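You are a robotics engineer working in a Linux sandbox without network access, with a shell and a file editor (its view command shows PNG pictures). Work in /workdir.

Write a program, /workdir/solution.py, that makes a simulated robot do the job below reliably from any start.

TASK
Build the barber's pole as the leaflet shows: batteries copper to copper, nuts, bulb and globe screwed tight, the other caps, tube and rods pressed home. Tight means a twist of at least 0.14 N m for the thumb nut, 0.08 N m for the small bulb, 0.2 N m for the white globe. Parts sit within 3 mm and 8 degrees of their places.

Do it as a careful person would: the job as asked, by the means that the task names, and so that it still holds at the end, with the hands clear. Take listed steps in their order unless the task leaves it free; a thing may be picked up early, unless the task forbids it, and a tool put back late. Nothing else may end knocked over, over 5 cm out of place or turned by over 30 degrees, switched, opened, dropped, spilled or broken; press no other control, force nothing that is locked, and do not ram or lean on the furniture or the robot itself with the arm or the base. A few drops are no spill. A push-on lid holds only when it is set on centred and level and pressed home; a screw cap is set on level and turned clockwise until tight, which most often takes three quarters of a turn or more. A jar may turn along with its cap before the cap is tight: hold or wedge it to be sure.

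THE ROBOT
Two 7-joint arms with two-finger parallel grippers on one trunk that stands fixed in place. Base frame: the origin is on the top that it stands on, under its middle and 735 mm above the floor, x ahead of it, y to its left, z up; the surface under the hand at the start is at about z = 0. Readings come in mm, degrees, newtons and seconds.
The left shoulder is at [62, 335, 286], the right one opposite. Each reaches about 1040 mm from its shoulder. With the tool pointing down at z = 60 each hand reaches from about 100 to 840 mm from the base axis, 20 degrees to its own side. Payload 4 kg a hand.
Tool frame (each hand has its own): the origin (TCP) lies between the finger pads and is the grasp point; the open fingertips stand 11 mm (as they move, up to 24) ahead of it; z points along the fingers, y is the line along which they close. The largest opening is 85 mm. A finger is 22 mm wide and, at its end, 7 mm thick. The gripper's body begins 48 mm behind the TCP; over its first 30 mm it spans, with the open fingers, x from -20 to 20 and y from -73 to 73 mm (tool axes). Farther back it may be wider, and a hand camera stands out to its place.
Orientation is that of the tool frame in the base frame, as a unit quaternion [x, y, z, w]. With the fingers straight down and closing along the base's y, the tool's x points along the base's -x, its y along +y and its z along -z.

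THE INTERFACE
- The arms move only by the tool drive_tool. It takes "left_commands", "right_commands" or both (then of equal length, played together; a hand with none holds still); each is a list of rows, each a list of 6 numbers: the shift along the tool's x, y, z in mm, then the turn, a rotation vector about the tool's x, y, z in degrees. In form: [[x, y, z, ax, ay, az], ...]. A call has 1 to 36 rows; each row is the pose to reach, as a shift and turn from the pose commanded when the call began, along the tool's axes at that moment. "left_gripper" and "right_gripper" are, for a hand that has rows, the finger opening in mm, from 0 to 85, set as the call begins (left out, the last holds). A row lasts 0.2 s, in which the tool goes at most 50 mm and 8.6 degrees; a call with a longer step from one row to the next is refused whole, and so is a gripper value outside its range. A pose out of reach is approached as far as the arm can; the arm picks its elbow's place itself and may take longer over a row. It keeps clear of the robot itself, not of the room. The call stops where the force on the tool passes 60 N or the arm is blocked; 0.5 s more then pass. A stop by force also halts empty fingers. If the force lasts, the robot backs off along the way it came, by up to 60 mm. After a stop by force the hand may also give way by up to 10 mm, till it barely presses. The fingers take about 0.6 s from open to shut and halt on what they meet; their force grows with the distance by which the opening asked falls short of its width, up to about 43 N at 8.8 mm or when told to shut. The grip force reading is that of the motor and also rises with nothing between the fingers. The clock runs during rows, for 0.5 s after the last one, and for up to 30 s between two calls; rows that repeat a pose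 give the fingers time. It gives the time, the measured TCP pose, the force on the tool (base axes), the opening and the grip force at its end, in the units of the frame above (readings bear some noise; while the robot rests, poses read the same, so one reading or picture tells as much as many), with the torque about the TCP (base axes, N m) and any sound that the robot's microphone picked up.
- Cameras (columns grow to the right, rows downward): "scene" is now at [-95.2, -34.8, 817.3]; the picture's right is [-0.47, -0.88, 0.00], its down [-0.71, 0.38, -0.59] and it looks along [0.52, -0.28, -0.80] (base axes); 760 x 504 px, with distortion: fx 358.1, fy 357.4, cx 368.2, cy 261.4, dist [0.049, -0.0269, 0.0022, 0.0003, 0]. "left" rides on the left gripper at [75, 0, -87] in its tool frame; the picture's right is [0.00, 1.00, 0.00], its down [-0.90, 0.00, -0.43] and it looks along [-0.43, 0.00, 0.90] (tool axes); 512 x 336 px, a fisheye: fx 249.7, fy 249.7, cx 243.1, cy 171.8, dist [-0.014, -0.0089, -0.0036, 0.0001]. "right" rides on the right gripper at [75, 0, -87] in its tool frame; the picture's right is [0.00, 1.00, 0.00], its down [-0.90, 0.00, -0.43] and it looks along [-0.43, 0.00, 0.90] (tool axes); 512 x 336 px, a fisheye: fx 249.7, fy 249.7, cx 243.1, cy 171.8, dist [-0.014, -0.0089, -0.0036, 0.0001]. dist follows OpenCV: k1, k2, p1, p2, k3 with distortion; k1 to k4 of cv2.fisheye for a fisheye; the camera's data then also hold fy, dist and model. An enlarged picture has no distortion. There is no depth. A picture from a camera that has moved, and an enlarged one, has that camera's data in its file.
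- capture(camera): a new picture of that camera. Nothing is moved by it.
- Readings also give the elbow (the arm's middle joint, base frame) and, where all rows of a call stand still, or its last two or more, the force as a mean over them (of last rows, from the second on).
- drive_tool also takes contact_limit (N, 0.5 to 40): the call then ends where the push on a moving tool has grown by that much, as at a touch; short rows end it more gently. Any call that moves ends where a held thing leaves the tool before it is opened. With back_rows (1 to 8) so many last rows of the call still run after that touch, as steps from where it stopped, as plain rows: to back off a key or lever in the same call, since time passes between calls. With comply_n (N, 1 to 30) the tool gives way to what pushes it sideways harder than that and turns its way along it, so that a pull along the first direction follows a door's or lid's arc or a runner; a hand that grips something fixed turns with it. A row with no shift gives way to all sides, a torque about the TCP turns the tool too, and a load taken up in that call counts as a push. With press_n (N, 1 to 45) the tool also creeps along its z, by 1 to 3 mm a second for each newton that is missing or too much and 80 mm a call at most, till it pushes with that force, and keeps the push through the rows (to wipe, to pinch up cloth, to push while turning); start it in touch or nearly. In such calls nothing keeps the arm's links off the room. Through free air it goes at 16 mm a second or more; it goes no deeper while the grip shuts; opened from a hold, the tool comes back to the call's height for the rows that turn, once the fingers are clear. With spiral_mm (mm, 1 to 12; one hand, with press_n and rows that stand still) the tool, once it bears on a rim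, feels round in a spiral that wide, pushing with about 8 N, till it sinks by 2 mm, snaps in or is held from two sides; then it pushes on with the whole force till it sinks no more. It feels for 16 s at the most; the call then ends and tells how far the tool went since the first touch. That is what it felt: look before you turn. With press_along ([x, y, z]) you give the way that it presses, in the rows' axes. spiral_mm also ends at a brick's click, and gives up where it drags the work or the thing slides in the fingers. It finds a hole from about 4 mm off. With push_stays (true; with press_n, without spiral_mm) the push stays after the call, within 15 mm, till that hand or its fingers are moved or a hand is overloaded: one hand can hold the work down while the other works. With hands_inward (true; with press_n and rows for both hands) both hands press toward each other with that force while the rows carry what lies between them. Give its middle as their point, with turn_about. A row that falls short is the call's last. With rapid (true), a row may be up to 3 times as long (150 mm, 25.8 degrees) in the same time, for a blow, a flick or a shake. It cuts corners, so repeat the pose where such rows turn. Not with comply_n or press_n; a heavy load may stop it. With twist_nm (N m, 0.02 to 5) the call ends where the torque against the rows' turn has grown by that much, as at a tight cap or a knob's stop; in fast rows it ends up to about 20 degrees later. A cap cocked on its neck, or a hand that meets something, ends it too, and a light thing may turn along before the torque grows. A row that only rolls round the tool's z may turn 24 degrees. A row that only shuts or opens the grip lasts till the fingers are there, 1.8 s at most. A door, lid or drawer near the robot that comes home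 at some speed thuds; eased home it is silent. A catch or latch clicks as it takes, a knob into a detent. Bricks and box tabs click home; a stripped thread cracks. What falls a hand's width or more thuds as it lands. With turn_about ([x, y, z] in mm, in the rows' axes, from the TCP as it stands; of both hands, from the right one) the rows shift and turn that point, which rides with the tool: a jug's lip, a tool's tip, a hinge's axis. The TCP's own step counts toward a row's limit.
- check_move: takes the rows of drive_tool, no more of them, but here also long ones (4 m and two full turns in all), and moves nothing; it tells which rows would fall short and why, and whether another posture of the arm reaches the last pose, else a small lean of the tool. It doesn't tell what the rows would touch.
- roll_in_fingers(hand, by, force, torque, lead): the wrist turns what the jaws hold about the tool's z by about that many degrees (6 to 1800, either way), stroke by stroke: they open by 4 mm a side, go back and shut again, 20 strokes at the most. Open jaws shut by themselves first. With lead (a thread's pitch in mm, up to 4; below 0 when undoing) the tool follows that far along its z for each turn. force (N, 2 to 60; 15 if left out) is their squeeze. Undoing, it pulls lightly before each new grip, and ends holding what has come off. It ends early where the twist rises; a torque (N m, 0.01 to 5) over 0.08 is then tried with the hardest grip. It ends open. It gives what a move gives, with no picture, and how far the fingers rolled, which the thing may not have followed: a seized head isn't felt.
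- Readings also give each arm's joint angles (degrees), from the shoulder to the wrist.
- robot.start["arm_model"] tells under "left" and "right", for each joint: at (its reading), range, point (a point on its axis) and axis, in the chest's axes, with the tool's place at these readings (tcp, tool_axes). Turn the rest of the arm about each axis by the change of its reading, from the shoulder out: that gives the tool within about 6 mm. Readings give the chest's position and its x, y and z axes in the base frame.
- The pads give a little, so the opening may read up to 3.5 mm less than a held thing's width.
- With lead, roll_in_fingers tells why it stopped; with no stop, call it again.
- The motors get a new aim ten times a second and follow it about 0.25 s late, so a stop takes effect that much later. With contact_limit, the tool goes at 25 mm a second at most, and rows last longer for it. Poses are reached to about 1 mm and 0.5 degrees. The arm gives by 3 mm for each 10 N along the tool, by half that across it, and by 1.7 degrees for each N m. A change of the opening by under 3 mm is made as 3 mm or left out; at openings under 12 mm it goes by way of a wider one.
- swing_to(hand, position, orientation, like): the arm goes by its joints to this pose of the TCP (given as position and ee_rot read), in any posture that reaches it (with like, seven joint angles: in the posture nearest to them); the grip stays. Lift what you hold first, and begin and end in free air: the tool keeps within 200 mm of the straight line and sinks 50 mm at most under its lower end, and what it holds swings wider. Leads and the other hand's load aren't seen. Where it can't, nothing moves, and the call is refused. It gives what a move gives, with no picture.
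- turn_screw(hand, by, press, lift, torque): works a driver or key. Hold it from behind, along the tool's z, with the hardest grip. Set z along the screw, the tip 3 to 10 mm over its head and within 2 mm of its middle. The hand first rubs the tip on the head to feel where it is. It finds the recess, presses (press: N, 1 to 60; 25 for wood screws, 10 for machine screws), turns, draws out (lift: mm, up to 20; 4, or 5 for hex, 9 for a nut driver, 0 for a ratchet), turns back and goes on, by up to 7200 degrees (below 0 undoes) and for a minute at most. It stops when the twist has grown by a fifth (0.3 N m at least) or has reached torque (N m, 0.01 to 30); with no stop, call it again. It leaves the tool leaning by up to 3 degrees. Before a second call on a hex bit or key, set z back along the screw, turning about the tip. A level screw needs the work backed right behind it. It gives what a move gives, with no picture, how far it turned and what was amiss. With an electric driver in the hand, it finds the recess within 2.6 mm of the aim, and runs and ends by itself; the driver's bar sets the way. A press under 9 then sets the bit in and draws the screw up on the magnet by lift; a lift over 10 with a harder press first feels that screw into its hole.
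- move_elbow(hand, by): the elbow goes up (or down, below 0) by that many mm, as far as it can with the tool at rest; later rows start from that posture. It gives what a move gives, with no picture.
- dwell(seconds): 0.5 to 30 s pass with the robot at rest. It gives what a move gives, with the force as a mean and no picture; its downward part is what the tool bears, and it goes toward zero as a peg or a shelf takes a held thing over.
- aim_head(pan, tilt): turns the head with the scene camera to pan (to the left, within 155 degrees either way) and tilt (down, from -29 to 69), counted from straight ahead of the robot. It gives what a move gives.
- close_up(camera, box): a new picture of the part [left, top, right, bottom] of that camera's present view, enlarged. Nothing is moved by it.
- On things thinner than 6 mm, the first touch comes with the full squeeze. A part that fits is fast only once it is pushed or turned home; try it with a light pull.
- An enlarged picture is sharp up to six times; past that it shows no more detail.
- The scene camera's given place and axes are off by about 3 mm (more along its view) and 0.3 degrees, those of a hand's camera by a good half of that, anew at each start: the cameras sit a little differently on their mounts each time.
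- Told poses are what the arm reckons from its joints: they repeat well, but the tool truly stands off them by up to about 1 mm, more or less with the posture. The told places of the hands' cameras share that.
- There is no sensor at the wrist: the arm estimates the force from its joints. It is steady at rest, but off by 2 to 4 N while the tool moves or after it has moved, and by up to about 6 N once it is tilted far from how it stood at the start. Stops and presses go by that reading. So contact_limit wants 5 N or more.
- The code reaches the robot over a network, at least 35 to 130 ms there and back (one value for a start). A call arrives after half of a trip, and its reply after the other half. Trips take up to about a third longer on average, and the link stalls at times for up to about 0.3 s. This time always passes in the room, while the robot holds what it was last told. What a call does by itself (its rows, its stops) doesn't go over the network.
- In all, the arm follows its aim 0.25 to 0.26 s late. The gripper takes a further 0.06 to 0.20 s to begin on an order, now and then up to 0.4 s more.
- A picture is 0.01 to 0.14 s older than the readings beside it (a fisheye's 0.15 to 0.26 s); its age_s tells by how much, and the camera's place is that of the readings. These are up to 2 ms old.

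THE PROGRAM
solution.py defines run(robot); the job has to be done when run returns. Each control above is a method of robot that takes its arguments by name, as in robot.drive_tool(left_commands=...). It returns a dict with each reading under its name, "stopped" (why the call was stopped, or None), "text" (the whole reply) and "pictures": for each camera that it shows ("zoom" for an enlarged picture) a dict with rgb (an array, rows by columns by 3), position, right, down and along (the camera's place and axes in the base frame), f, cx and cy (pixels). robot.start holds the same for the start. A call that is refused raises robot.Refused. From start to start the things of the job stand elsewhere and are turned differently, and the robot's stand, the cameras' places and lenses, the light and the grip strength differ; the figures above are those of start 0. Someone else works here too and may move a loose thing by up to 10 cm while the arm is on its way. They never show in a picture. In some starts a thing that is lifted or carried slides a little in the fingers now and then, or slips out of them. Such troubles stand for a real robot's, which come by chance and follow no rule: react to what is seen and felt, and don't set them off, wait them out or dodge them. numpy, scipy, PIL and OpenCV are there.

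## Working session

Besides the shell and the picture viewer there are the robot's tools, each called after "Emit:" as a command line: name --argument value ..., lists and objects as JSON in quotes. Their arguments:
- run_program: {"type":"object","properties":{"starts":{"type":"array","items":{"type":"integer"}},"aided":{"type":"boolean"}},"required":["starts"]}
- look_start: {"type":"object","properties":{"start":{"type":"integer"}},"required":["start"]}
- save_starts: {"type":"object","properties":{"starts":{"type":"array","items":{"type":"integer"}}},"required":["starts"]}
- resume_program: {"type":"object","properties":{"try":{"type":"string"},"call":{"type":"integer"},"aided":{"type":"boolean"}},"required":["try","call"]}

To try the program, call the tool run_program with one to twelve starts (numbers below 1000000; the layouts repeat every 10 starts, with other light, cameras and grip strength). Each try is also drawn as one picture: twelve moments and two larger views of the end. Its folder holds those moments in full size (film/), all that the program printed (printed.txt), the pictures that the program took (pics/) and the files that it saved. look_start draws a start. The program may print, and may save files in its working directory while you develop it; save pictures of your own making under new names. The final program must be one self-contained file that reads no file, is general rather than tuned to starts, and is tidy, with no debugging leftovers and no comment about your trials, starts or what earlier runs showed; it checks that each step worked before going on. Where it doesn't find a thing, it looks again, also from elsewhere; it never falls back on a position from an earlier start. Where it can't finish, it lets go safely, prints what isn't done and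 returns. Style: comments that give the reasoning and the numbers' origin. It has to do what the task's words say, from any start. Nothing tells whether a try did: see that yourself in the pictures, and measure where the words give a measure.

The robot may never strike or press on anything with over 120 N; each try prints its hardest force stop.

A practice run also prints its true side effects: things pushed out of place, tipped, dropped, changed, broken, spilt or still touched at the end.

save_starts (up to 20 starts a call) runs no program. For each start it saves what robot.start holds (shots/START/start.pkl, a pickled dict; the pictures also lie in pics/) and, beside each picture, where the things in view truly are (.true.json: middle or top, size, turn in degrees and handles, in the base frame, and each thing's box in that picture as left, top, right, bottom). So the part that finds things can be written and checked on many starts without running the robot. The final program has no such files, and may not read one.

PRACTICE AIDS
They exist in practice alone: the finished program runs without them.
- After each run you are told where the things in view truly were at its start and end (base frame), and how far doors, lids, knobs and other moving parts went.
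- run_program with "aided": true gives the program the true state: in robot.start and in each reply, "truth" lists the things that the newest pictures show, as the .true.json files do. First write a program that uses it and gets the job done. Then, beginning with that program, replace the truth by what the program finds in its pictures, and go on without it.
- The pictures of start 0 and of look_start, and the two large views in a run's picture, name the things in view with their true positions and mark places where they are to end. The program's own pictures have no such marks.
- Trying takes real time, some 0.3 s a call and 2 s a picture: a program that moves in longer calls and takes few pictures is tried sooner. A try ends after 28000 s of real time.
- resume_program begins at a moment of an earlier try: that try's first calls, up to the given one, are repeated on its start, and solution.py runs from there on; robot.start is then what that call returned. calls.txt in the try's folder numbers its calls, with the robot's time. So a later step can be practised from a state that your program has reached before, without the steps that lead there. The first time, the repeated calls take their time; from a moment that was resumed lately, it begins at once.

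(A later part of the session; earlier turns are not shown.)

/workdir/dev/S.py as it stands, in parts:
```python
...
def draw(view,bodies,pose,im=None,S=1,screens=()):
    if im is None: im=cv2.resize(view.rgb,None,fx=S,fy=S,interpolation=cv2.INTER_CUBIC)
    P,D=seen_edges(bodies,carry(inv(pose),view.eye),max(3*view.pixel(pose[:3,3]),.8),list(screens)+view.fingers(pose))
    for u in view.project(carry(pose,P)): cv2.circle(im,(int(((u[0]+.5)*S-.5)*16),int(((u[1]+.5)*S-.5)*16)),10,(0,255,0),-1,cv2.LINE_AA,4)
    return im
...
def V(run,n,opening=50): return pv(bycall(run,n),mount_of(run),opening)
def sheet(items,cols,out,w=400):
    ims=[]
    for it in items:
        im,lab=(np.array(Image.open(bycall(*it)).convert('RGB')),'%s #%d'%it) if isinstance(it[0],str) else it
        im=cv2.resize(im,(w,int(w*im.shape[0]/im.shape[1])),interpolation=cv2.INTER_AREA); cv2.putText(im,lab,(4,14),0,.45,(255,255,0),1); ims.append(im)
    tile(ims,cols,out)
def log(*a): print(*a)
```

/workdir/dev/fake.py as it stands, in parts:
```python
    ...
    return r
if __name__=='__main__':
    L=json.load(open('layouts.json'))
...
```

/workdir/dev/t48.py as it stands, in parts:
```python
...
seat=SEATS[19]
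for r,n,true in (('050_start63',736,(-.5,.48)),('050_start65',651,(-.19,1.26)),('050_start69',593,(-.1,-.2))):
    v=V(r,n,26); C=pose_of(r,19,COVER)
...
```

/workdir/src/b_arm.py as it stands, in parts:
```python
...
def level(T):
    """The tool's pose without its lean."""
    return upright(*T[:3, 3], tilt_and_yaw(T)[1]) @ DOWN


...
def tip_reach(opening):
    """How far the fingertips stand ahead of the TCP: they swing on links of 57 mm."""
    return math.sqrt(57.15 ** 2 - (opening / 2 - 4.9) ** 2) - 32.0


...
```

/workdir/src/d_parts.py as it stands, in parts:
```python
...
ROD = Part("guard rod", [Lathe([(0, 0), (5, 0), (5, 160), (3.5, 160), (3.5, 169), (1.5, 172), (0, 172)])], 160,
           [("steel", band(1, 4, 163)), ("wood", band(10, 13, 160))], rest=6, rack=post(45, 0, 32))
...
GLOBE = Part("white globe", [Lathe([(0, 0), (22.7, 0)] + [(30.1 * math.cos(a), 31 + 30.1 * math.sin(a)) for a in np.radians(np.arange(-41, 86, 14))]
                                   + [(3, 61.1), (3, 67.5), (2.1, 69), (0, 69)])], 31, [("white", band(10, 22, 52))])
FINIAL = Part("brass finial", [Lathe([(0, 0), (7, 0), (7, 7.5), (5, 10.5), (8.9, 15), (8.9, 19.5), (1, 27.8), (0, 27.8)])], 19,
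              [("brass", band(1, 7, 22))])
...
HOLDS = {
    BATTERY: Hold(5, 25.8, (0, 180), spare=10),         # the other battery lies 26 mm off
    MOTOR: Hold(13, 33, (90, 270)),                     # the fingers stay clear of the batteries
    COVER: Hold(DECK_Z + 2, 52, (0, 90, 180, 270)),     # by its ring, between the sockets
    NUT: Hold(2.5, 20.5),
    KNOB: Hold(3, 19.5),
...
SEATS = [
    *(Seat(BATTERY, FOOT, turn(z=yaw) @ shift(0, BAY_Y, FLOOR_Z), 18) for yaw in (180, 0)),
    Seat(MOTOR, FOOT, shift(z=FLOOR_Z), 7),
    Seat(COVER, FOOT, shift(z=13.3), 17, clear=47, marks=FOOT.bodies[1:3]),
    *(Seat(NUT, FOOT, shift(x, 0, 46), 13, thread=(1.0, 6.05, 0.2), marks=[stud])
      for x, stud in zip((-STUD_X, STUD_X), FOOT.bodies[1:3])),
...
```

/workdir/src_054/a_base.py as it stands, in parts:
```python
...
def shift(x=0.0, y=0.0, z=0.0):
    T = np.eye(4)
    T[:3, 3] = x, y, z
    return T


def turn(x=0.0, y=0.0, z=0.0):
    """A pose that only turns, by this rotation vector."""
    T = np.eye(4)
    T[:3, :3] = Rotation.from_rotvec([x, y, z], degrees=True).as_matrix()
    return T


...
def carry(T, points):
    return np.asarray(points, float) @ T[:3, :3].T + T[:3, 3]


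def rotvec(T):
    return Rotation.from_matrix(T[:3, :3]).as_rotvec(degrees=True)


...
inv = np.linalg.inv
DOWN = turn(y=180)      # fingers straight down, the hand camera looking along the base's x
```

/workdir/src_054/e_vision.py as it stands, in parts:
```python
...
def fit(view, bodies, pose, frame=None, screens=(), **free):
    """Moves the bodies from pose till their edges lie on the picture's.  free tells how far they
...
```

View /workdir/runs/055_start74/film.png

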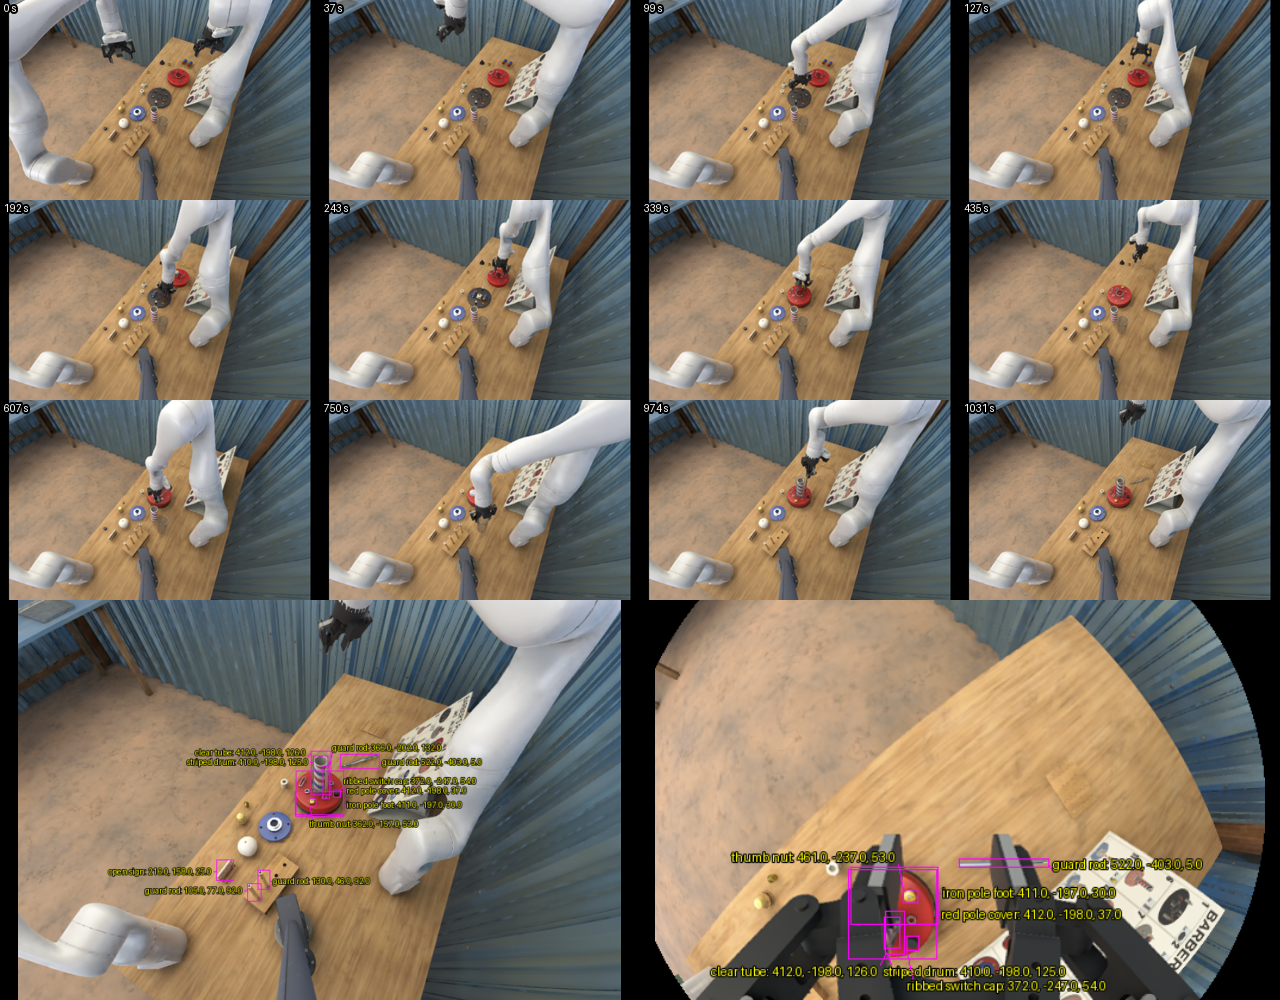

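```bash
cd /workdir; ls runs/055_start74/pics | grep png | sed -n '1,400p' | tr '\n' ' ' | cut -c1-3000; cat dev/mont.py; cat dev/S.py
```

```text
000_left.png 000_right.png 000_scene.png 009_zoom.png 011_zoom.png 014_zoom.png 016_zoom.png 019_zoom.png 021_zoom.png 026_zoom.png 030_zoom.png 033_zoom.png 035_zoom.png 037_zoom.png 040_zoom.png 042_zoom.png 045_zoom.png 048_zoom.png 051_zoom.png 053_zoom.png 057_zoom.png 059_zoom.png 062_zoom.png 068_zoom.png 071_zoom.png 074_zoom.png 080_zoom.png 081_zoom.png 087_zoom.png 092_zoom.png 095_zoom.png 099_zoom.png 102_zoom.png 107_zoom.png 108_zoom.png 113_zoom.png 116_zoom.png 118_zoom.png 120_zoom.png 123_zoom.png 127_zoom.png 128_zoom.png 134_zoom.png 136_zoom.png 138_zoom.png 141_zoom.png 144_zoom.png 147_zoom.png 153_zoom.png 155_zoom.png 157_zoom.png 160_zoom.png 163_zoom.png 166_zoom.png 167_zoom.png 210_zoom.png 212_zoom.png 215_zoom.png 217_zoom.png 220_zoom.png 223_zoom.png 224_zoom.png 303_zoom.png 306_zoom.png 308_zoom.png 310_zoom.png 313_zoom.png 316_zoom.png 317_zoom.png 324_zoom.png 326_zoom.png 329_zoom.png 331_zoom.png 334_zoom.png 337_zoom.png 338_zoom.png 347_zoom.png 349_zoom.png 352_zoom.png 355_zoom.png 358_zoom.png 361_zoom.png 362_zoom.png 367_zoom.png 369_zoom.png 373_zoom.png 376_zoom.png 379_zoom.png 384_zoom.png 385_zoom.png 388_zoom.png 410_zoom.png 412_zoom.png 416_zoom.png 418_zoom.png 421_zoom.png 426_zoom.png 427_zoom.png 428_zoom.png 438_zoom.png 441_zoom.png 445_zoom.png 447_zoom.png 450_zoom.png 457_zoom.png 458_zoom.png 459_zoom.png 461_zoom.png 463_zoom.png 466_zoom.png 467_zoom.png 470_zoom.png 473_zoom.png 476_zoom.png 481_zoom.png 483_zoom.png 484_zoom.png 485_zoom.png 488_zoom.png 489_zoom.png 492_zoom.png 494_zoom.png 499_zoom.png 501_zoom.png 503_zoom.png 506_zoom.png 508_zoom.png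 510_zoom.png 515_zoom.png 517_zoom.png 518_zoom.png 519_zoom.png 522_zoom.png 523_zoom.png 526_zoom.png 529_zoom.png 532_zoom.png 534_zoom.png 536_zoom.png 538_zoom.png 544_zoom.png 546_zoom.png 547_zoom.png 548_zoom.png 551_zoom.png 552_zoom.png 555_zoom.png 558_zoom.png 561_zoom.png 
import sys
from PIL import Image, ImageDraw
out=sys.argv[1]; cols=int(sys.argv[2]); fs=sys.argv[3:]
S=512
if fs[0].isdigit(): S=int(fs[0]); fs=fs[1:]
ims=[Image.open(f).convert('RGB') for f in fs]
ims=[im.resize((int(im.width*S/max(im.size)),int(im.height*S/max(im.size))),Image.LANCZOS) if max(im.size)!=S else im for im in ims]
w=max(i.width for i in ims); h=max(i.height for i in ims)
W=Image.new('RGB',(cols*w,((len(fs)+cols-1)//cols)*h))
for i,(f,im) in enumerate(zip(fs,ims)):
    ImageDraw.Draw(im).text((3,3),f.split('/')[-1],fill=(255,255,0)); W.paste(im,((i%cols)*w,(i//cols)*h))
W.save(out)
import glob,sys,pickle,json,time,os
sys.path.insert(0,'/workdir/dev')
for _f in sorted(glob.glob('/workdir/src/[a-y]_*.py')): exec(compile(open(_f).read(),_f,'exec'))
from PIL import Image
from meas import tile
TN={'iron pole foot':FOOT,'gear motor':MOTOR,'round battery':BATTERY,'red pole cover':COVER,'striped drum':DRUM,'open sign':SIGN,'thumb nut':NUT,'ribbed switch cap':KNOB,'drive disc':DISC,'clear tube':TUBE,'guard rod':ROD}
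def truth(s):
    return [(TN[t['name']],np.array(t['centre']),t['yaw']) for t in json.load(open(f'/workdir/shots/{s%10}/pics/000_scene.true.json'))['things']]
def zl(f,mount=np.eye(4)):
    return View(pickle.load(open(f,'rb'))['pictures']['zoom'],mount)
def draw(view,bodies,pose,im=None,S=1,screens=()):
    if im is None: im=cv2.resize(view.rgb,None,fx=S,fy=S,interpolation=cv2.INTER_CUBIC)
    P,D=seen_edges(bodies,carry(inv(pose),view.eye),max(3*view.pixel(pose[:3,3]),.8),list(screens)+view.fingers(pose))
    for u in view.project(carry(pose,P)): cv2.circle(im,(int(((u[0]+.5)*S-.5)*16),int(((u[1]+.5)*S-.5)*16)),10,(0,255,0),-1,cv2.LINE_AA,4)
    return im
def pv(f,mount=np.eye(4),opening=85):
    f=f[:-4] if f.endswith('.png') else f
    j=json.load(open(f+'.json')); j['rgb']=np.array(Image.open(f+'.png').convert('RGB'))
    C=shift(*j['position']); C[:3,:3]=Rotation.from_matrix(np.c_[j['right'],j['down'],j['along']]).as_matrix()
    return View(j,C@inv(CAMERA),CAMERA@mount,opening)
def bycall(run,n):
    d=f'/workdir/runs/{run}'; ks=[int(l.split()[0]) for l in open(d+'/calls.txt') if l.split()[-1:]==['close_up'] or ' close_up' in l]
    fs=sorted(glob.glob(d+'/pics/*_zoom.png'),key=lambda f:int(os.path.basename(f).split('_')[0])); k=min(range(len(ks)),key=lambda i:(ks[i]<n,abs(ks[i]-n)))
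    return fs[k]
def mount_of(run):
    import re
    l=[l for l in open(glob.glob(f'/workdir/runs/{run}/**/log.txt',recursive=True)[0]) if l.startswith('mount')][0]
    v=[float(x) for x in re.findall(r'-?\d+\.?\d*',l)]; return moving(*v[:6])
def V(run,n,opening=50): return pv(bycall(run,n),mount_of(run),opening)
def sheet(items,cols,out,w=400):
    ims=[]
    for it in items:
        im,lab=(np.array(Image.open(bycall(*it)).convert('RGB')),'%s #%d'%it) if isinstance(it[0],str) else it
        im=cv2.resize(im,(w,int(w*im.shape[0]/im.shape[1])),interpolation=cv2.INTER_AREA); cv2.putText(im,lab,(4,14),0,.45,(255,255,0),1); ims.append(im)
    tile(ims,cols,out)
def log(*a): print(*a)
```

```bash
cd /workdir; cat src/e_vision.py src/c_shapes.py
```

```text
# ----------------------------------------------------------------------------- seeing

# Colours as ranges of: brightness, red over green, blue over green.  All are logarithms,
# counted from the table's wood in the same picture, which takes out exposure and tint.
COLOURS = {
    "wood": ((-0.45, 0.35), (-0.08, 0.10), (-0.14, 0.10)),
    "dark": ((-9.0, -0.25), (-0.50, -0.05), (0.15, 0.75)),
    "hole": ((-9.0, -0.25), (-9.0, 9.0), (-9.0, 9.0)),
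    "white": ((0.12, 9.0), (-0.45, -0.10), (0.13, 0.70)),
    "grey": ((-0.9, 9.0), (-0.55, -0.07), (0.13, 0.80)),
    "steel": ((-0.8, 9.0), (-0.40, 0.0), (0.09, 0.60)),
    "glass": ((-0.5, 0.4), (-0.30, 0.03), (0.02, 0.50)),
    "red": ((-9.0, 0.30), (0.18, 9.0), (0.15, 9.0)),
    "blue": ((-9.0, 0.35), (-9.0, -0.28), (0.55, 9.0)),
    "copper": ((-1.2, 0.55), (0.13, 1.0), (-1.2, 0.10)),
    "brass": ((-0.9, 9.0), (-0.30, 0.22), (-9.0, -0.13)),
    "yellow": ((0.15, 9.0), (-0.35, -0.09), (-0.45, 0.13)),
    "gleam": ((0.2, 9.0), (-0.35, -0.08), (-0.45, 0.27)),
}


def sample(image, uv):
    uv = np.asarray(uv, np.float32)
    flat = uv.reshape(-1, uv.shape[-2], 2)
    values = cv2.remap(image, flat[..., 0], flat[..., 1], cv2.INTER_LINEAR, borderMode=cv2.BORDER_REPLICATE)
    return values.reshape(uv.shape[:-1] + image.shape[2:])


class View:
    """An enlarged picture, and where it was taken from."""

    def __init__(self, picture, tool, mount, opening):
        self.camera = tool @ mount
        self.focal, self.centre = picture["f"], np.array([picture["cx"], picture["cy"]])
        self.size = np.array(picture["rgb"].shape[1::-1])
        self.tool, self.opening = tool, opening
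        self.rgb = picture["rgb"]
        rgb = cv2.GaussianBlur(picture["rgb"].astype(np.float32), (0, 0), 0.8)
        logs = np.log(rgb + 4)
        tones = np.dstack([logs[..., 1], logs[..., 0] - logs[..., 1], logs[..., 2] - logs[..., 1]])
        wood = tones[(abs(tones[..., 1] - 0.26) < 0.13) & (abs(tones[..., 2] + 0.44) < 0.16) & (logs[..., 1] > 4.2)]
        # With no table in the picture, take the wood as it usually comes out.
        self.tones = tones - (np.median(wood, axis=0) if len(wood) > 8000 else np.float32([4.95, 0.25, -0.41]))
        self.shades = np.log(rgb + 40)      # even grain in light and dark places
        around = cv2.GaussianBlur(rgb, (0, 0), 6) + 40      # a logarithm would push edges to their dark side
        self.slopes = [cv2.Sobel(rgb, -1, *order, ksize=3) / 8 / around for order in ((1, 0), (0, 1))]

    @property
    def eye(self):
        return self.camera[:3, 3]

    def project(self, points, camera=None):
        local = carry(inv(self.camera if camera is None else camera), points)
        return self.centre + self.focal * local[..., :2] / np.maximum(local[..., 2:], 1)

    def holds(self, uv):
        return np.all((uv > 3) & (uv < self.size - 4), axis=-1)

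    def pixel(self, point):
        """The size of a pixel at this point."""
        return carry(inv(self.camera), point)[2] / self.focal

    def fingers(self, frame):
        """The two fingers as blocks in the given frame: 22 mm wide, and thick toward their roots."""
        tool = inv(frame) @ self.tool
        return [Block((-12, self.opening / 2 + 0.6, -60), (12, self.opening / 2 + 16, tip_reach(self.opening) + 1),
                      tool @ turn(z=side)) for side in (0, 180)]

    def is_colour(self, names, uv):
        """How surely these pixels have one of the named colours (0 to 1)."""
        tones = sample(self.tones, uv)
        inside = [np.minimum(tones - low, high - tones).min(axis=-1)
                  for low, high in (np.float32(COLOURS[name]).T for name in names.split())]
        return np.clip(np.max(inside, axis=0) / 0.08 + 0.5, 0, 1)

    def scan(self, points, directions, reach):
        """Looks across each expected edge, in half pixels up to reach to either side.  Gives the
        points' pixels, the directions across, the steps, and how steep and how clear an edge is there."""
        uv = self.project(points)
        along = self.project(points + 0.1 * directions) - uv
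        along /= np.linalg.norm(along, axis=1)[:, None] + 1e-9
        across = along[:, ::-1] * [1, -1]
        steps = np.arange(-math.ceil(reach) - 0.5, math.ceil(reach) + 0.6, 0.5)
        line = uv[:, None] + across[:, None] * steps[:, None]
        gx, gy = (sample(slope, line) for slope in self.slopes)
        steep, askew = (np.linalg.norm(gx * d[:, None, :1] + gy * d[:, None, 1:], axis=2)
                        for d in np.float32([across, along]))
        edge = np.maximum(steep - 1.5 * askew, 0) * self.holds(line)
        edge[:, [0, -1]] = 0
        edge[:, 1:-1] *= (steep[:, 1:-1] >= steep[:, :-2]) & (steep[:, 1:-1] > steep[:, 2:])
        return uv, across, steps, steep, edge ** 2 / (edge ** 2 + FAINT ** 2)

    def trace(self, points, directions, reach):
        """The nearest clear edge to each expected one: its pixel, the direction across it, and
        how clear it is (0 to 1)."""
        uv, across, steps, steep, clear = self.scan(points, directions, reach)
        best = np.argmax((clear * steep ** 0.25 * np.exp(-(steps / reach) ** 2))[:, 1:-1], axis=1) + 1
        row = np.arange(len(uv))
        a, b, c = (steep[row, best + k] for k in (-1, 0, 1))
        offset = steps[best] + 0.25 * np.clip((a - c) / np.minimum(a - 2 * b + c, -1e-9), -1, 1)
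        return uv + across * offset[:, None], across, clear[row, best]


FAINT = 0.012       # change of shade per pixel at which an edge counts half: twice the grain


def moving(x=0.0, y=0.0, z=0.0, ax=0.0, ay=0.0, az=0.0):
    return shift(x, y, z) @ turn(ax, ay, az)


def misses(view, points, traced, camera=None):
    """How many pixels the points lie off their traced edges, weighted by how clear those are."""
    uv, across, clear = traced
    return np.sum((view.project(points, camera) - uv) * across, axis=1) * clear


def consensus(evidence, gains):
    """The motion, each of its shares from -1 to 1, that brings most points onto edges.  evidence
    has a row of cells for each point; gains tell by how many cells a full share moves the point.
    The range is halved again and again, and the most promising boxes are kept."""
    rows, middle = np.arange(len(evidence)), evidence.shape[1] // 2
    corners = np.array(list(itertools.product((-1, 1), repeat=gains.shape[1])), np.float32)
    boxes, half, slack = np.zeros_like(corners[:1]), 1.0, 1
    while slack:
        half /= 2
        boxes = (boxes[:, None] + half * corners).reshape(-1, gains.shape[1])
        slack = int(half * np.median(abs(gains).sum(axis=1)))
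        cells = np.clip(boxes @ np.float32(gains.T) + middle + 0.5, 0, 2 * middle).astype(int)
        promise = cv2.dilate(evidence, np.ones((1, 2 * slack + 1), np.uint8))[rows, cells].sum(axis=1)
        boxes = boxes[np.argsort(-promise)[:2400 // len(corners)]]
    return boxes[0]


def fit(view, bodies, pose, frame=None, screens=(), **free):
    """Moves the bodies from pose till their edges lie on the picture's.  free tells how far they
    may go along and about each axis of the frame (their own, if none is given), as in x=2, az=5.
    Returns the pose and the share of the edges that the picture bears out."""
    frame = pose if frame is None else frame
    inward, limits = inv(frame) @ pose, np.array(list(free.values()), float)

    def moved(shares):
        return frame @ moving(**dict(zip(free, shares * limits))) @ inward

    def edges(at):
        points, directions = seen_edges(bodies, carry(inv(at), view.eye), max(4 * pixel, 0.8),
                                        list(screens) + view.fingers(at))
        return points, directions @ at[:3, :3].T

    pixel = view.pixel(carry(pose, bodies[0].middle))
    blur = max(0.8, 0.25 / pixel)       # in pixels: the shapes are right to about 0.25 mm
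    points, directions = edges(pose)
    uv = view.project(carry(pose, points))
    if view.holds(uv).sum() < 12:
        return pose, 0.0
    flows = np.array([(view.project(carry(moved(step), points)) - view.project(carry(moved(-step), points))) / 2
                      for step in np.eye(len(free))])
    _, across, _, _, clear = view.scan(carry(pose, points), directions, np.linalg.norm(flows, axis=2).sum(axis=0).max() + 3)
    evidence = np.minimum(cv2.GaussianBlur(np.float32(clear), (0, 1), 2 * blur) * 5 * blur, 1)
    shares = consensus(evidence, 2 * (flows * across).sum(axis=2).T)

    points, directions = edges(moved(shares))
    if len(points) < 12:
        return pose, 0.0
    for span in (2.5 * blur, 2 * blur):
        traced = view.trace(carry(moved(shares), points), directions, span)
        shares = least_squares(lambda s: np.r_[misses(view, carry(moved(s), points), traced), 0.3 * (s - shares) * limits],
                               np.float64(shares), loss="soft_l1", f_scale=0.6 * blur, max_nfev=5).x
    uv = view.project(carry(moved(shares), points))
    found, _, clear = view.trace(carry(moved(shares), points), directions, 2.5 * blur)
    borne = np.sum(clear * np.exp(-0.5 * (np.linalg.norm(found - uv, axis=1) / (1.3 * blur)) ** 2))
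    return moved(shares), float(borne / max(view.holds(uv).sum(), 0.7 * len(points)))


def colour_match(view, part, pose):
    """How well the worst of the part's coloured patches shows at this pose (0 to 1)."""
    return min((float(view.is_colour(name, view.project(carry(pose, points))).mean())
                for name, points in part.patches), default=1.0)


def rough_places(view, part, centre, radius, count, rest):
    """Likely poses of a standing part near centre, best first.  The picture is laid flat at the
    height of the part's outline, and the outline and its colours are slid over it."""
    level = part.level + rest
    cell = max(view.pixel([*centre, level]), radius / 200, 0.5)
    rim = math.ceil((part.radius + 14) / cell)       # room for the patches of wood round it
    ticks = np.arange(-math.ceil(radius / cell) - rim, math.ceil(radius / cell) + rim + 1) * cell
    x, y = np.meshgrid(centre[0] + ticks, centre[1] + ticks)
    uv = view.project(np.dstack([x, y, np.full_like(x, level)]))
    inside = view.holds(uv)
    flat = sample(cv2.GaussianBlur(view.shades, (0, 0), 0.4 * cell / view.pixel([*centre, level])), uv)
    gx, gy = (cv2.Sobel(flat, -1, *order, ksize=3) / 8 for order in ((1, 0), (0, 1)))
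    # Twice the edges' angle, so that light-to-dark and dark-to-light count alike.
    weight = cv2.erode(np.float32(inside), None) / ((gx * gx + gy * gy).sum(axis=2) + (1.5 * FAINT) ** 2)
    layers = {name: view.is_colour(name, uv) * inside for name, _ in part.patches}
    layers.update(cos=(gx * gx - gy * gy).sum(axis=2) * weight, sin=2 * (gx * gy).sum(axis=2) * weight)
    layers = {name: cv2.GaussianBlur(np.float32(layer), (0, 0), 0.7) for name, layer in layers.items()}

    def gather(name, points, weights):
        kernel = np.zeros((2 * rim + 1, 2 * rim + 1), np.float32)
        cells = np.round(points[:, :2] / cell).astype(int) + rim
        np.add.at(kernel, (cells[:, 1], cells[:, 0]), weights / len(points))
        return cv2.matchTemplate(layers[name], kernel, cv2.TM_CCORR)

    points, directions = part.outline
    yaws = [0] if part.round else np.arange(0, part.period, 6)
    scores = []
    for yaw in yaws:
        angle = 2 * (np.arctan2(directions[:, 1], directions[:, 0]) + math.radians(yaw + 90))
        turned = carry(turn(z=yaw), points)
        score = gather("cos", turned, np.cos(angle)) + gather("sin", turned, np.sin(angle))
        for name, patch in part.patches:
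            score = score * (0.2 + 0.8 * gather(name, carry(turn(z=yaw), patch), 1))
        scores.append(score)
    best, places = np.max(scores, axis=0), []
    for _ in range(count):
        row, column = np.unravel_index(np.argmax(best), best.shape)
        if best[row, column] < 0.08:
            break
        yaw = yaws[np.argmax([score[row, column] for score in scores])]
        places.append(upright(x[0, column + rim], y[row + rim, 0], rest, yaw))
        cv2.circle(best, (int(column), int(row)), int(max(0.6 * part.radius, 8) / cell), 0, -1)
    return places


def best_yaw(view, part, pose):
    """Turns a round part till what stands on it lies on edges in the picture."""
    pixel = view.pixel(pose[:3, 3])
    points, directions = seen_edges(part.bodies[1:], np.array([0, 0, view.eye[2] - pose[2, 3]]), 3)
    tries = [pose @ turn(z=yaw) for yaw in np.arange(0, part.period, 1.5)]
    return max(tries, key=lambda T: view.trace(carry(T, points), directions @ T[:3, :3].T, 1 / pixel)[2].sum())


def search(view, part, centre, radius, rest, count=4):
    """Where the part may stand, rest over the table and within radius of centre: (score from 0 to 1, pose), best first."""
    found, poses = [], rough_places(view, part, centre, radius, count, rest)
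    if part.tilt and part.period == 360 and radius < 50:    # the ends differ too little for the rough search
        poses += [pose @ part.reverse for pose in poses]
    for pose in poses:
        if part.round:
            pose, score = fit(view, part.bodies[:1], pose, x=2.5, y=2.5)
        if part.round and part.period:
            pose = best_yaw(view, part, pose)
        if part.period:
            pose, score = fit(view, part.bodies, pose, x=2 if part.round else 4, y=2 if part.round else 4, az=3 if part.round else 7)
        found.append((score * (0.25 + 0.75 * colour_match(view, part, pose)), pose))
    return sorted(found, key=lambda entry: -entry[0])


def weigh(above, aside, part, pose, screens):
    """Holds a pose that was found from above against a view from the side: as it is, and as if the
    part were propped on something.  Returns the better as (score from 0 to 1, pose).  With its
    greater freedom, a propped pose gains up to 0.07 by chance."""
    def score(at):
        edges = np.mean([fit(view, part.bodies, at, screens=screens, x=1.5, y=1.5)[1] for view in (above, aside)])
        return edges * (0.25 + 0.75 * colour_match(above, part, at))

    propped = pose
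    for share in (1, 0.3, 0.15):
        middle = upright(*carry(propped, [0, 0, part.level]), yaw_of(propped))
        propped, _ = fit(aside, part.bodies, propped, middle, screens, x=3, z=share * (14 + part.radius / 4),
                         **dict.fromkeys(part.slopes, share * 24))
        propped, _ = fit(above, part.bodies, propped, middle, screens, x=4, y=4, **({"az": 4} if part.period else {}))
    sunk = carry(propped, part.cloud)[:, 2].min() < -4
    return max((score(pose), pose), (0 if sunk else score(propped) - 0.07, propped), key=lambda entry: entry[0])


def shoulder_shows(views, part, pose):
    """A lying rod mirrors its surroundings in even stripes, which break only where its tip begins.
    How much they differ between 6 mm before that place and 6 mm after it."""
    cuts = carry(pose, [[(x, y, part.axis) for y in np.linspace(-5, 5, 21)] for x in carry(part.lie, [(0, 0, 154), (0, 0, 166)])[:, 0]])
    return sum(np.ptp(sample(view.shades, view.project(cuts)), axis=0).mean() for view in views)


def fit_mount(views, bodies, pose):
    """Where the camera truly sits on the hand, and where the bodies stand, from views all round.
    A view is good to 0.2 mm sideways, 0.5 mm in depth and 0.07 degrees, and the camera sits
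    within about 1.3 mm and 0.17 degrees of its place on each axis."""
    def unpack(values):
        return CAMERA @ moving(*values[:6]), pose @ upright(*values[6:8], 0, values[8])

    def residuals(values):
        mount, placed = unpack(values)
        offs = [inv(placed) @ tool @ mount @ local for tool, local in seen]
        return np.r_[np.ravel([[*T[:3, 3] / (0.2, 0.2, 0.5), yaw_of(T) / 0.07] for T in offs]), values[:3] / 1.3, values[3:6] / 0.17]

    values = np.zeros(9)
    for reach in (6, 1.5):
        (mount, placed), seen = unpack(values), []
        for view in views:
            view.camera = view.tool @ mount
            found, score = fit(view, bodies, placed, x=reach, y=reach, z=reach, az=reach / 3)
            if score > 0.3:
                seen.append((view.tool, inv(view.camera) @ found))
        if len(seen) < 0.7 * len(views):
            raise Trouble("the foot does not show well enough to measure the camera by")
        values = least_squares(residuals, values, loss="soft_l1", f_scale=2).x
        log(' mount fit', len(seen), 'rms %.2f' % np.sqrt(np.mean(residuals(values) ** 2)))
    return unpack(values)

# ----------------------------------------------------------------------------- shapes

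class Body:
    def moved(self, by):
        body = copy.copy(self)
        body.at, body.middle = by @ self.at, carry(by, self.middle)
        return body


class Lathe(Body):
    """A turned body.  The profile is a closed line of (radius, height) that runs out along
    the underside, up the outside and back in."""

    def __init__(self, profile, at=None):
        self.profile = np.array(profile, float)
        self.at = np.eye(4) if at is None else at
        self.low = self.profile[:, 1].min()
        self.middle = carry(self.at, [0, 0, self.profile[:, 1].mean()])
        cells = np.round((self.profile - [0, self.low]) * 8).astype(np.int32) + 1
        self.section = cv2.fillPoly(np.zeros(cells.max(0)[::-1] + 2, np.uint8), [cells], 1)

    def inside(self, points):
        local = carry(inv(self.at), points)
        rows, columns = self.section.shape
        row = np.clip((local[..., 2] - self.low) * 8 + 1.5, 0, rows - 1).astype(int)
        column = np.minimum(np.hypot(local[..., 0], local[..., 1]) * 8 + 1.5, columns - 1).astype(int)
        return self.section[row, column] > 0

    def surface(self, spacing):
        """Points all over it."""
        rings = np.vstack([np.linspace(a, b, math.ceil(np.linalg.norm(b - a) / spacing), endpoint=False)
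                           for a, b in zip(self.profile, np.roll(self.profile, -1, 0))])
        return carry(self.at, [(r * math.cos(a), r * math.sin(a), z) for r, z in rings
                               for a in np.linspace(0, 2 * np.pi, math.ceil(6.3 * r / spacing) + 3, endpoint=False)])

    def edges(self, eye, spacing):
        """Points and directions of its corners and of its outline as seen from the eye."""
        eye = carry(inv(self.at), eye)
        sides = np.roll(self.profile, -1, 0) - self.profile
        normals = sides[:, ::-1] * [1, -1] / np.linalg.norm(sides, axis=1)[:, None]
        found = []
        for (r, z), side, normal, before in zip(self.profile, sides, normals, np.roll(normals, 1, 0)):
            if r > 0:
                angle = np.linspace(0, 2 * np.pi, int(np.clip(6.3 * r / spacing, 12, 90)), endpoint=False)
                c, s = np.cos(angle), np.sin(angle)
                sight = np.c_[eye[0] * c + eye[1] * s - r, np.full(len(c), eye[2] - z)]
                front, front_before = sight @ normal > 0, sight @ before > 0
                sharp = normal @ before < 0.87      # a bend under 30 degrees shows no line
                shown = (front != front_before) | (sharp & front)
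                found.append(np.c_[r * c, r * s, z + 0 * c, -s, c, 0 * c][shown])
            lean = normal[0] * math.hypot(eye[0], eye[1])
            grazing = (normal[0] * r - normal[1] * (eye[2] - z)) / lean if lean > 1e-6 else 2
            if abs(grazing) < 1:
                count = int(np.clip(np.linalg.norm(side) / spacing, 1, 30))
                along = [r, z] + np.outer((np.arange(count) + 0.5) / count, side)
                for sign in (-1, 1):
                    angle = math.atan2(eye[1], eye[0]) + sign * math.acos(grazing)
                    lift = np.array([[math.cos(angle), math.sin(angle), 0], [0, 0, 1]])
                    found.append(np.c_[along @ lift, np.tile(side @ lift, (count, 1))])
        found = np.vstack(found)
        return carry(self.at, found[:, :3]), found[:, 3:] @ self.at[:3, :3].T


class Block(Body):
    """A box, given by two opposite corners."""

    def __init__(self, low, high, at=None):
        self.corners = np.array([low, high], float)
        self.at = np.eye(4) if at is None else at
        self.middle = carry(self.at, self.corners.mean(axis=0))

    def inside(self, points):
        local = carry(inv(self.at), points)
        return np.all((local > self.corners[0]) & (local < self.corners[1]), axis=-1)

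    def surface(self, spacing):
        ticks = [np.linspace(low, high, math.ceil((high - low) / spacing) + 1) for low, high in self.corners.T]
        return carry(self.at, list(itertools.product(*ticks)))

    def edges(self, eye, spacing):
        eye = carry(inv(self.at), eye)
        front = [eye < self.corners[0], eye > self.corners[1]]
        found = [np.zeros((0, 6))]
        for axis, i, j in itertools.product(range(3), (0, 1), (0, 1)):
            a, b = (axis + 1) % 3, (axis + 2) % 3
            low, high = self.corners[:, axis]
            if front[i][a] or front[j][b]:
                count = int(np.clip((high - low) / spacing, 1, 30))
                edge = np.zeros((count, 6))
                edge[:, axis] = low + (high - low) * (np.arange(count) + 1) / (count + 1)
                edge[:, a], edge[:, b], edge[:, 3 + axis] = self.corners[i, a], self.corners[j, b], 1
                found.append(edge)
        found = np.vstack(found)
        return carry(self.at, found[:, :3]), found[:, 3:] @ self.at[:3, :3].T


def post(radius, low, high, x=0.0, y=0.0, bore=0.0):
    return Lathe([(bore, low), (radius, low), (radius, high), (bore, high)], shift(x, y))


def hidden(points, eye, bodies):
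    """Which points lie behind one of the bodies.  The first 1.5 mm of a ray are left out, as
    it sets out from a surface; its steps grow, since only near things are thin."""
    toward = eye - points
    toward /= np.linalg.norm(toward, axis=1)[:, None]
    rays = points[:, None] + toward[:, None] * np.geomspace(1.5, 120, 40)[:, None]
    behind = np.zeros(len(points), bool)
    for body in bodies:
        behind |= body.inside(rays).any(axis=1)
    return behind


def seen_edges(bodies, eye, spacing, screens=()):
    """The edges of the bodies that neither they nor the screens hide from the eye."""
    points, directions = map(np.vstack, zip(*(body.edges(eye, spacing) for body in bodies)))
    directions /= np.linalg.norm(directions, axis=1)[:, None]
    # Set out from just beside the edge, on either side: an outline is hidden on one side only.
    beside = np.cross(directions, eye - points)
    beside *= 0.3 / (np.linalg.norm(beside, axis=1)[:, None] + 1e-9)
    everything = list(bodies) + list(screens)
    shown = ~(hidden(points + beside, eye, everything) & hidden(points - beside, eye, everything))
    return points[shown], directions[shown]
```

```bash
cd /workdir/dev; cat > t60.py <<'EOF'
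from S import *
R='055_start74'
sheet([(R,376),(R,382),(R,404),(R,411),(R,412),(R,416),(R,419),(R,437)],4,'/tmp/a.png',400)
EOF
python t60.py; cd ..; for f in runs/04[4-9]*/log.txt runs/05*/log.txt; do awk -v f=$f '/^== 1[0-3] /{p=1} /^== 14/{p=0} p&&/in hand|touch|SLID/{print f": "$0}' $f; done | grep -v "start74" | sed 's/runs.//; s/.log.txt//' | awk '/in hand/ && /\), \(/ || /touch/ || /SLID/' | cut -c1-130 | awk '{ if ($0 ~ /touch/) { split($0,a,"["); split(a[2],b,"]"); n=split(b[1],c," "); if (c[n]+0>3.5) print } else if ($0 ~ /SLID/) print; else { split($0,a,"[(]"); if (a[2]+0<0.55) print } }'
```

```text
049_start67:  in hand #295 [(0.53, [-0.0, 0.4, 0.8]), (0.53, [-0.0, 0.3, 0.8])] w 10.0
049_start67:  in hand #317 [(0.53, [0.0, 0.2, 0.2]), (0.54, [0.0, 0.2, 0.2])] w 10.0
049_start67:   touch #342 [0.4 0.6 9.6] F-0 T(417 -179 z56 y152 t0) 
049_start67:  in hand #343 [(0.54, [-0.6, 0.4, 0.8]), (0.54, [-0.6, 0.4, 0.8])] w 9.6
049_start68:   touch #369 [0.1 1.4 9.7] F0 T(449 -145 z56 y156 t0) 
051_start70:  in hand #349 [(0.54, [-0.0, -0.2, -0.1]), (0.54, [-0.0, -0.2, -0.1])] w 9.9
```

View /tmp/a.png

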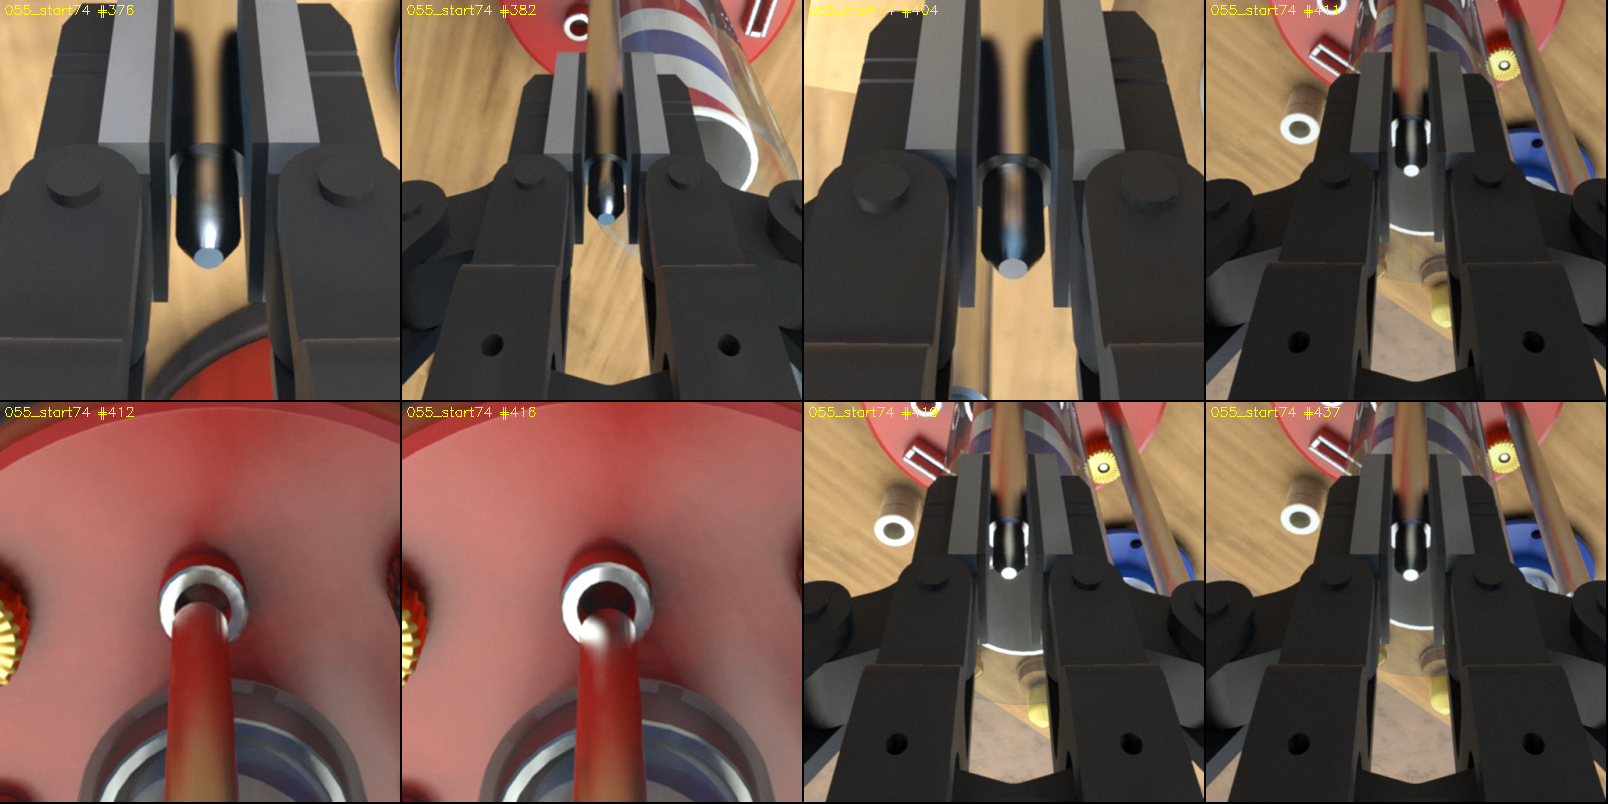

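```bash
cd /workdir/dev; cat > t61.py <<'EOF'
from S import *
R='055_start74'
hold=HOLDS[ROD]
grip=shift(0,0,hold.tips)@DOWN@shift(x=-hold.aside,z=-tip_reach(hold.width)); held=inv(grip)
ims=[]
for n in (382,411,419,437):
    v=V(R,n,9.6); tool=v.tool
    middle=carry(tool@held,[0,0,160]); frame=shift(*(middle-tool[:3,3]))@level(tool)
    out=[]
    for dz in range(-20,21,4):
        p,s=fit(v,ROD.top,tool@shift(z=dz)@held,frame=frame,y=1.5,z=3)
        out.append((round(s,2),round((inv(tool)@p-held)[2,3],1)))
    print(n,out)
    p,s=fit(v,ROD.top,tool@held,frame=frame,y=1.5,z=19); print('   wide',round(s,2),(inv(tool)@p-held)[:3,3].round(1))
    best=max(out); im=draw(v,ROD.top,tool@shift(z=best[1])@held,S=2); h,w=im.shape[:2]
    ims.append((im[h//4:3*h//4,w//4:3*w//4],str(n)))
sheet(ims,4,'/tmp/a.png',400)
EOF
python t61.py
```

```text
382 [(0.23, np.float64(-19.8)), (0.27, np.float64(-17.0)), (0.31, np.float64(-8.7)), (0.25, np.float64(-10.1)), (0.37, np.float64(-5.2)), (0.65, np.float64(0.9)), (0.44, np.float64(3.0)), (0.39, np.float64(7.0)), (0.33, np.float64(11.4)), (0.32, np.float64(17.6)), (0.31, np.float64(19.0))]
   wide 0.65 [-0.   0.1  0.9]
411 [(0.31, np.float64(-18.4)), (0.32, np.float64(-18.2)), (0.35, np.float64(-11.3)), (0.37, np.float64(-9.1)), (0.32, np.float64(-4.4)), (0.36, np.float64(-1.1)), (0.32, np.float64(4.4)), (0.32, np.float64(7.7)), (0.57, np.float64(13.1)), (0.55, np.float64(13.1)), (0.31, np.float64(22.2))]
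   wide 0.27 [ -0.1   0.8 -17.9]
419 [(0.29, np.float64(-21.7)), (0.32, np.float64(-12.8)), (0.31, np.float64(-12.7)), (0.35, np.float64(-8.3)), (0.29, np.float64(-7.0)), (0.32, np.float64(-1.4)), (0.31, np.float64(4.7)), (0.37, np.float64(9.7)), (0.56, np.float64(12.8)), (0.57, np.float64(13.0)), (0.31, np.float64(21.9))]
   wide 0.19 [ -0.5   0.8 -17.7]
437 [(0.3, np.float64(-16.9)), (0.36, np.float64(-16.5)), (0.31, np.float64(-13.5)), (0.32, np.float64(-7.4)), (0.38, np.float64(-6.4)), (0.33, np.float64(-1.8)), (0.34, np.float64(4.3)), (0.32, np.float64(7.1)), (0.55, np.float64(12.4)), (0.34, np.float64(14.0)), (0.28, np.float64(21.5))]
   wide 0.33 [-0.1  0.4 -1.8]
```

View /tmp/a.png

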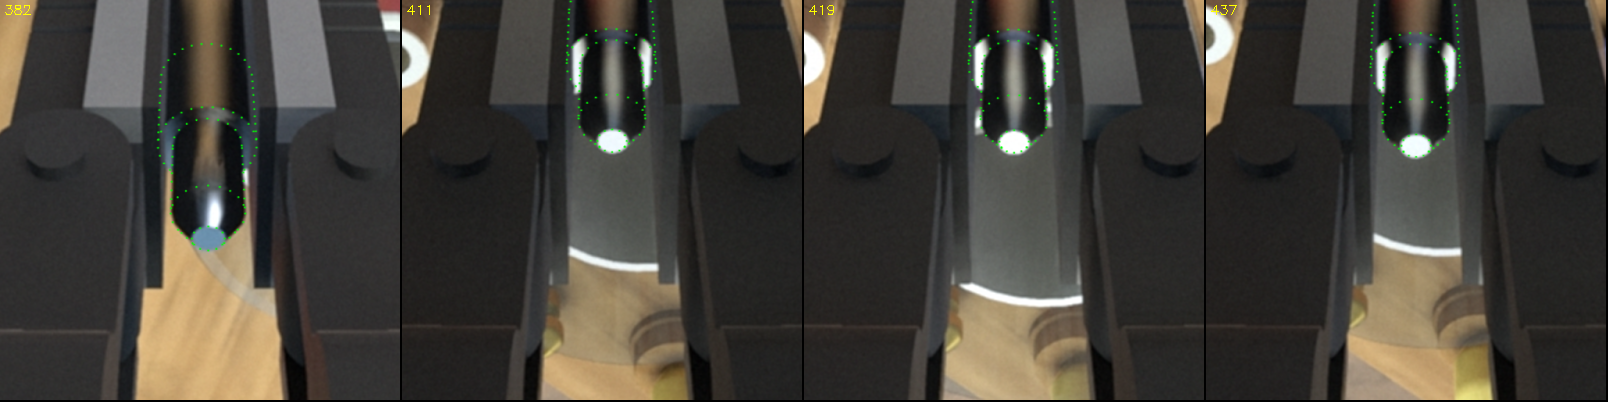

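```bash
cd /workdir/dev; cat > t62.py <<'EOF'
from S import *
import re,multiprocessing as mp
def cases(R):
    part=None; first=True
    for l in open(f'/workdir/runs/{R}/log.txt'):
        m=re.match(r'== (\d+) ',l)
        if m: part=SEATS[int(m.group(1))].part
        m=re.match(r' in hand #(\d+) \[\((\S+), \[(\S+), (\S+), (\S+)\]\), .* w (\S+)',l)
        if m: yield R,int(m.group(1)),SEATS.index(next(s for s in SEATS if s.part is part)),float(m.group(2)),float(m.group(6))
def one(c):
    R,n,k,sc,w=c; part=SEATS[k].part; hold=HOLDS[part]
    v=V(R,n,w); tool=v.tool
    lean=rotvec(inv(level(tool))@tool)[1]
    helds=[inv(shift(0,0,hold.tips+11*abs(math.sin(math.radians(lean))))@turn(z=y)@DOWN@turn(y=lean)@shift(x=-hold.aside,z=-tip_reach(hold.width))) for y in hold.yaws or [0]]
    def F(guess,drop,**free):
        middle=carry(tool@guess,[0,0,160 if part is ROD else hold.tips+8]); frame=shift(*(middle-tool[:3,3]))@level(tool)
        return fit(v,part.top,shift(z=-drop)@tool@guess,frame=shift(z=-drop)@frame,y=1.5,**free)
    true,s=max((F(h,0,z=4) for h in helds),key=lambda e:e[1])
    if s<0.42: return part.name,None
    out=[]
    for slide in (0,4,6,8,10)+((13,16) if part.height>100 else ()):
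        g=inv(tool)@shift(z=slide)@true
        base=F(g,0,z=4); tilt=[(0.15,F(g,0,z=5,ay=15,**({'ax':15} if part in (GLOBE,FINIAL) else {})))] if part.height<100 else []
        old=[(0,base),(0.05,F(g,0,z=part.room-3))]+tilt
        new=[(0,base)]+[(0.05,F(g,d,z=3)) for d in range(5,part.room-1,4)]+tilt
        r=[]
        for tr in (old,new):
            m,(p,ss)=max(tr,key=lambda e:e[1][1]-e[0])
            if ss<0.35: p=tool@g
            r.append(np.linalg.norm((p-true)[:3,3])>2)
        out.append(r)
    return part.name,np.array(out,int)
if __name__=='__main__':
    cs=[c for R in ('050_start65','050_start69','051_start70','051_start71','051_start72','055_start73','055_start74','055_start75') for c in cases(R)]
    print(len(cs))
    with mp.Pool(6) as p: res=p.map(one,cs)
    for name in dict.fromkeys(n for n,_ in res):
        a=[r for n,r in res if n==name and r is not None]
        print('%-16s n=%d skipped %d'%(name,len(a),sum(n==name and r is None for n,r in res)),'old',np.sum(a,axis=0)[:,0] if a else '','new',np.sum(a,axis=0)[:,1] if a else '')
EOF
nproc; time OMP_NUM_THREADS=1 python t62.py
```

```text
2
169
battery          n=16 skipped 0 old [0 0 0 0 0] new [0 0 0 0 0]
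motor            n=8 skipped 0 old [0 0 0 0 0] new [0 0 0 0 0]
red cover        n=8 skipped 0 old [0 0 0 0 0] new [0 0 0 0 0]
thumb nut        n=16 skipped 0 old [0 0 0 1 3] new [0 0 0 0 0]
switch cap       n=8 skipped 0 old [0 0 0 0 0] new [0 0 0 0 0]
drive disc       n=8 skipped 0 old [0 0 0 3 2] new [0 0 0 0 0]
striped drum     n=8 skipped 0 old [0 0 0 2 0 1 3] new [0 0 0 0 0 0 0]
clear tube       n=10 skipped 5 old [0 0 0 1 3 5 7] new [0 0 0 0 0 0 0]
guard rod        n=29 skipped 8 old [ 0  2 28 28 29 28 29] new [0 0 0 0 0 0 0]
blue top plate   n=7 skipped 0 old [0 0 0 0 0] new [0 0 0 0 0]
lamp holder      n=7 skipped 0 old [0 0 0 0 0] new [0 0 0 0 0]
bulb             n=7 skipped 0 old [0 0 0 0 0] new [0 0 0 0 0]
white globe      n=7 skipped 0 old [0 0 0 0 0] new [0 0 0 0 0]
brass finial     n=7 skipped 0 old [0 0 0 0 1] new [0 0 0 0 0]
sign             n=10 skipped 0 old [0 0 0 0 0] new [0 0 0 0 0]
real	1m44.822s
user	3m21.114s
sys	0m2.009s
```

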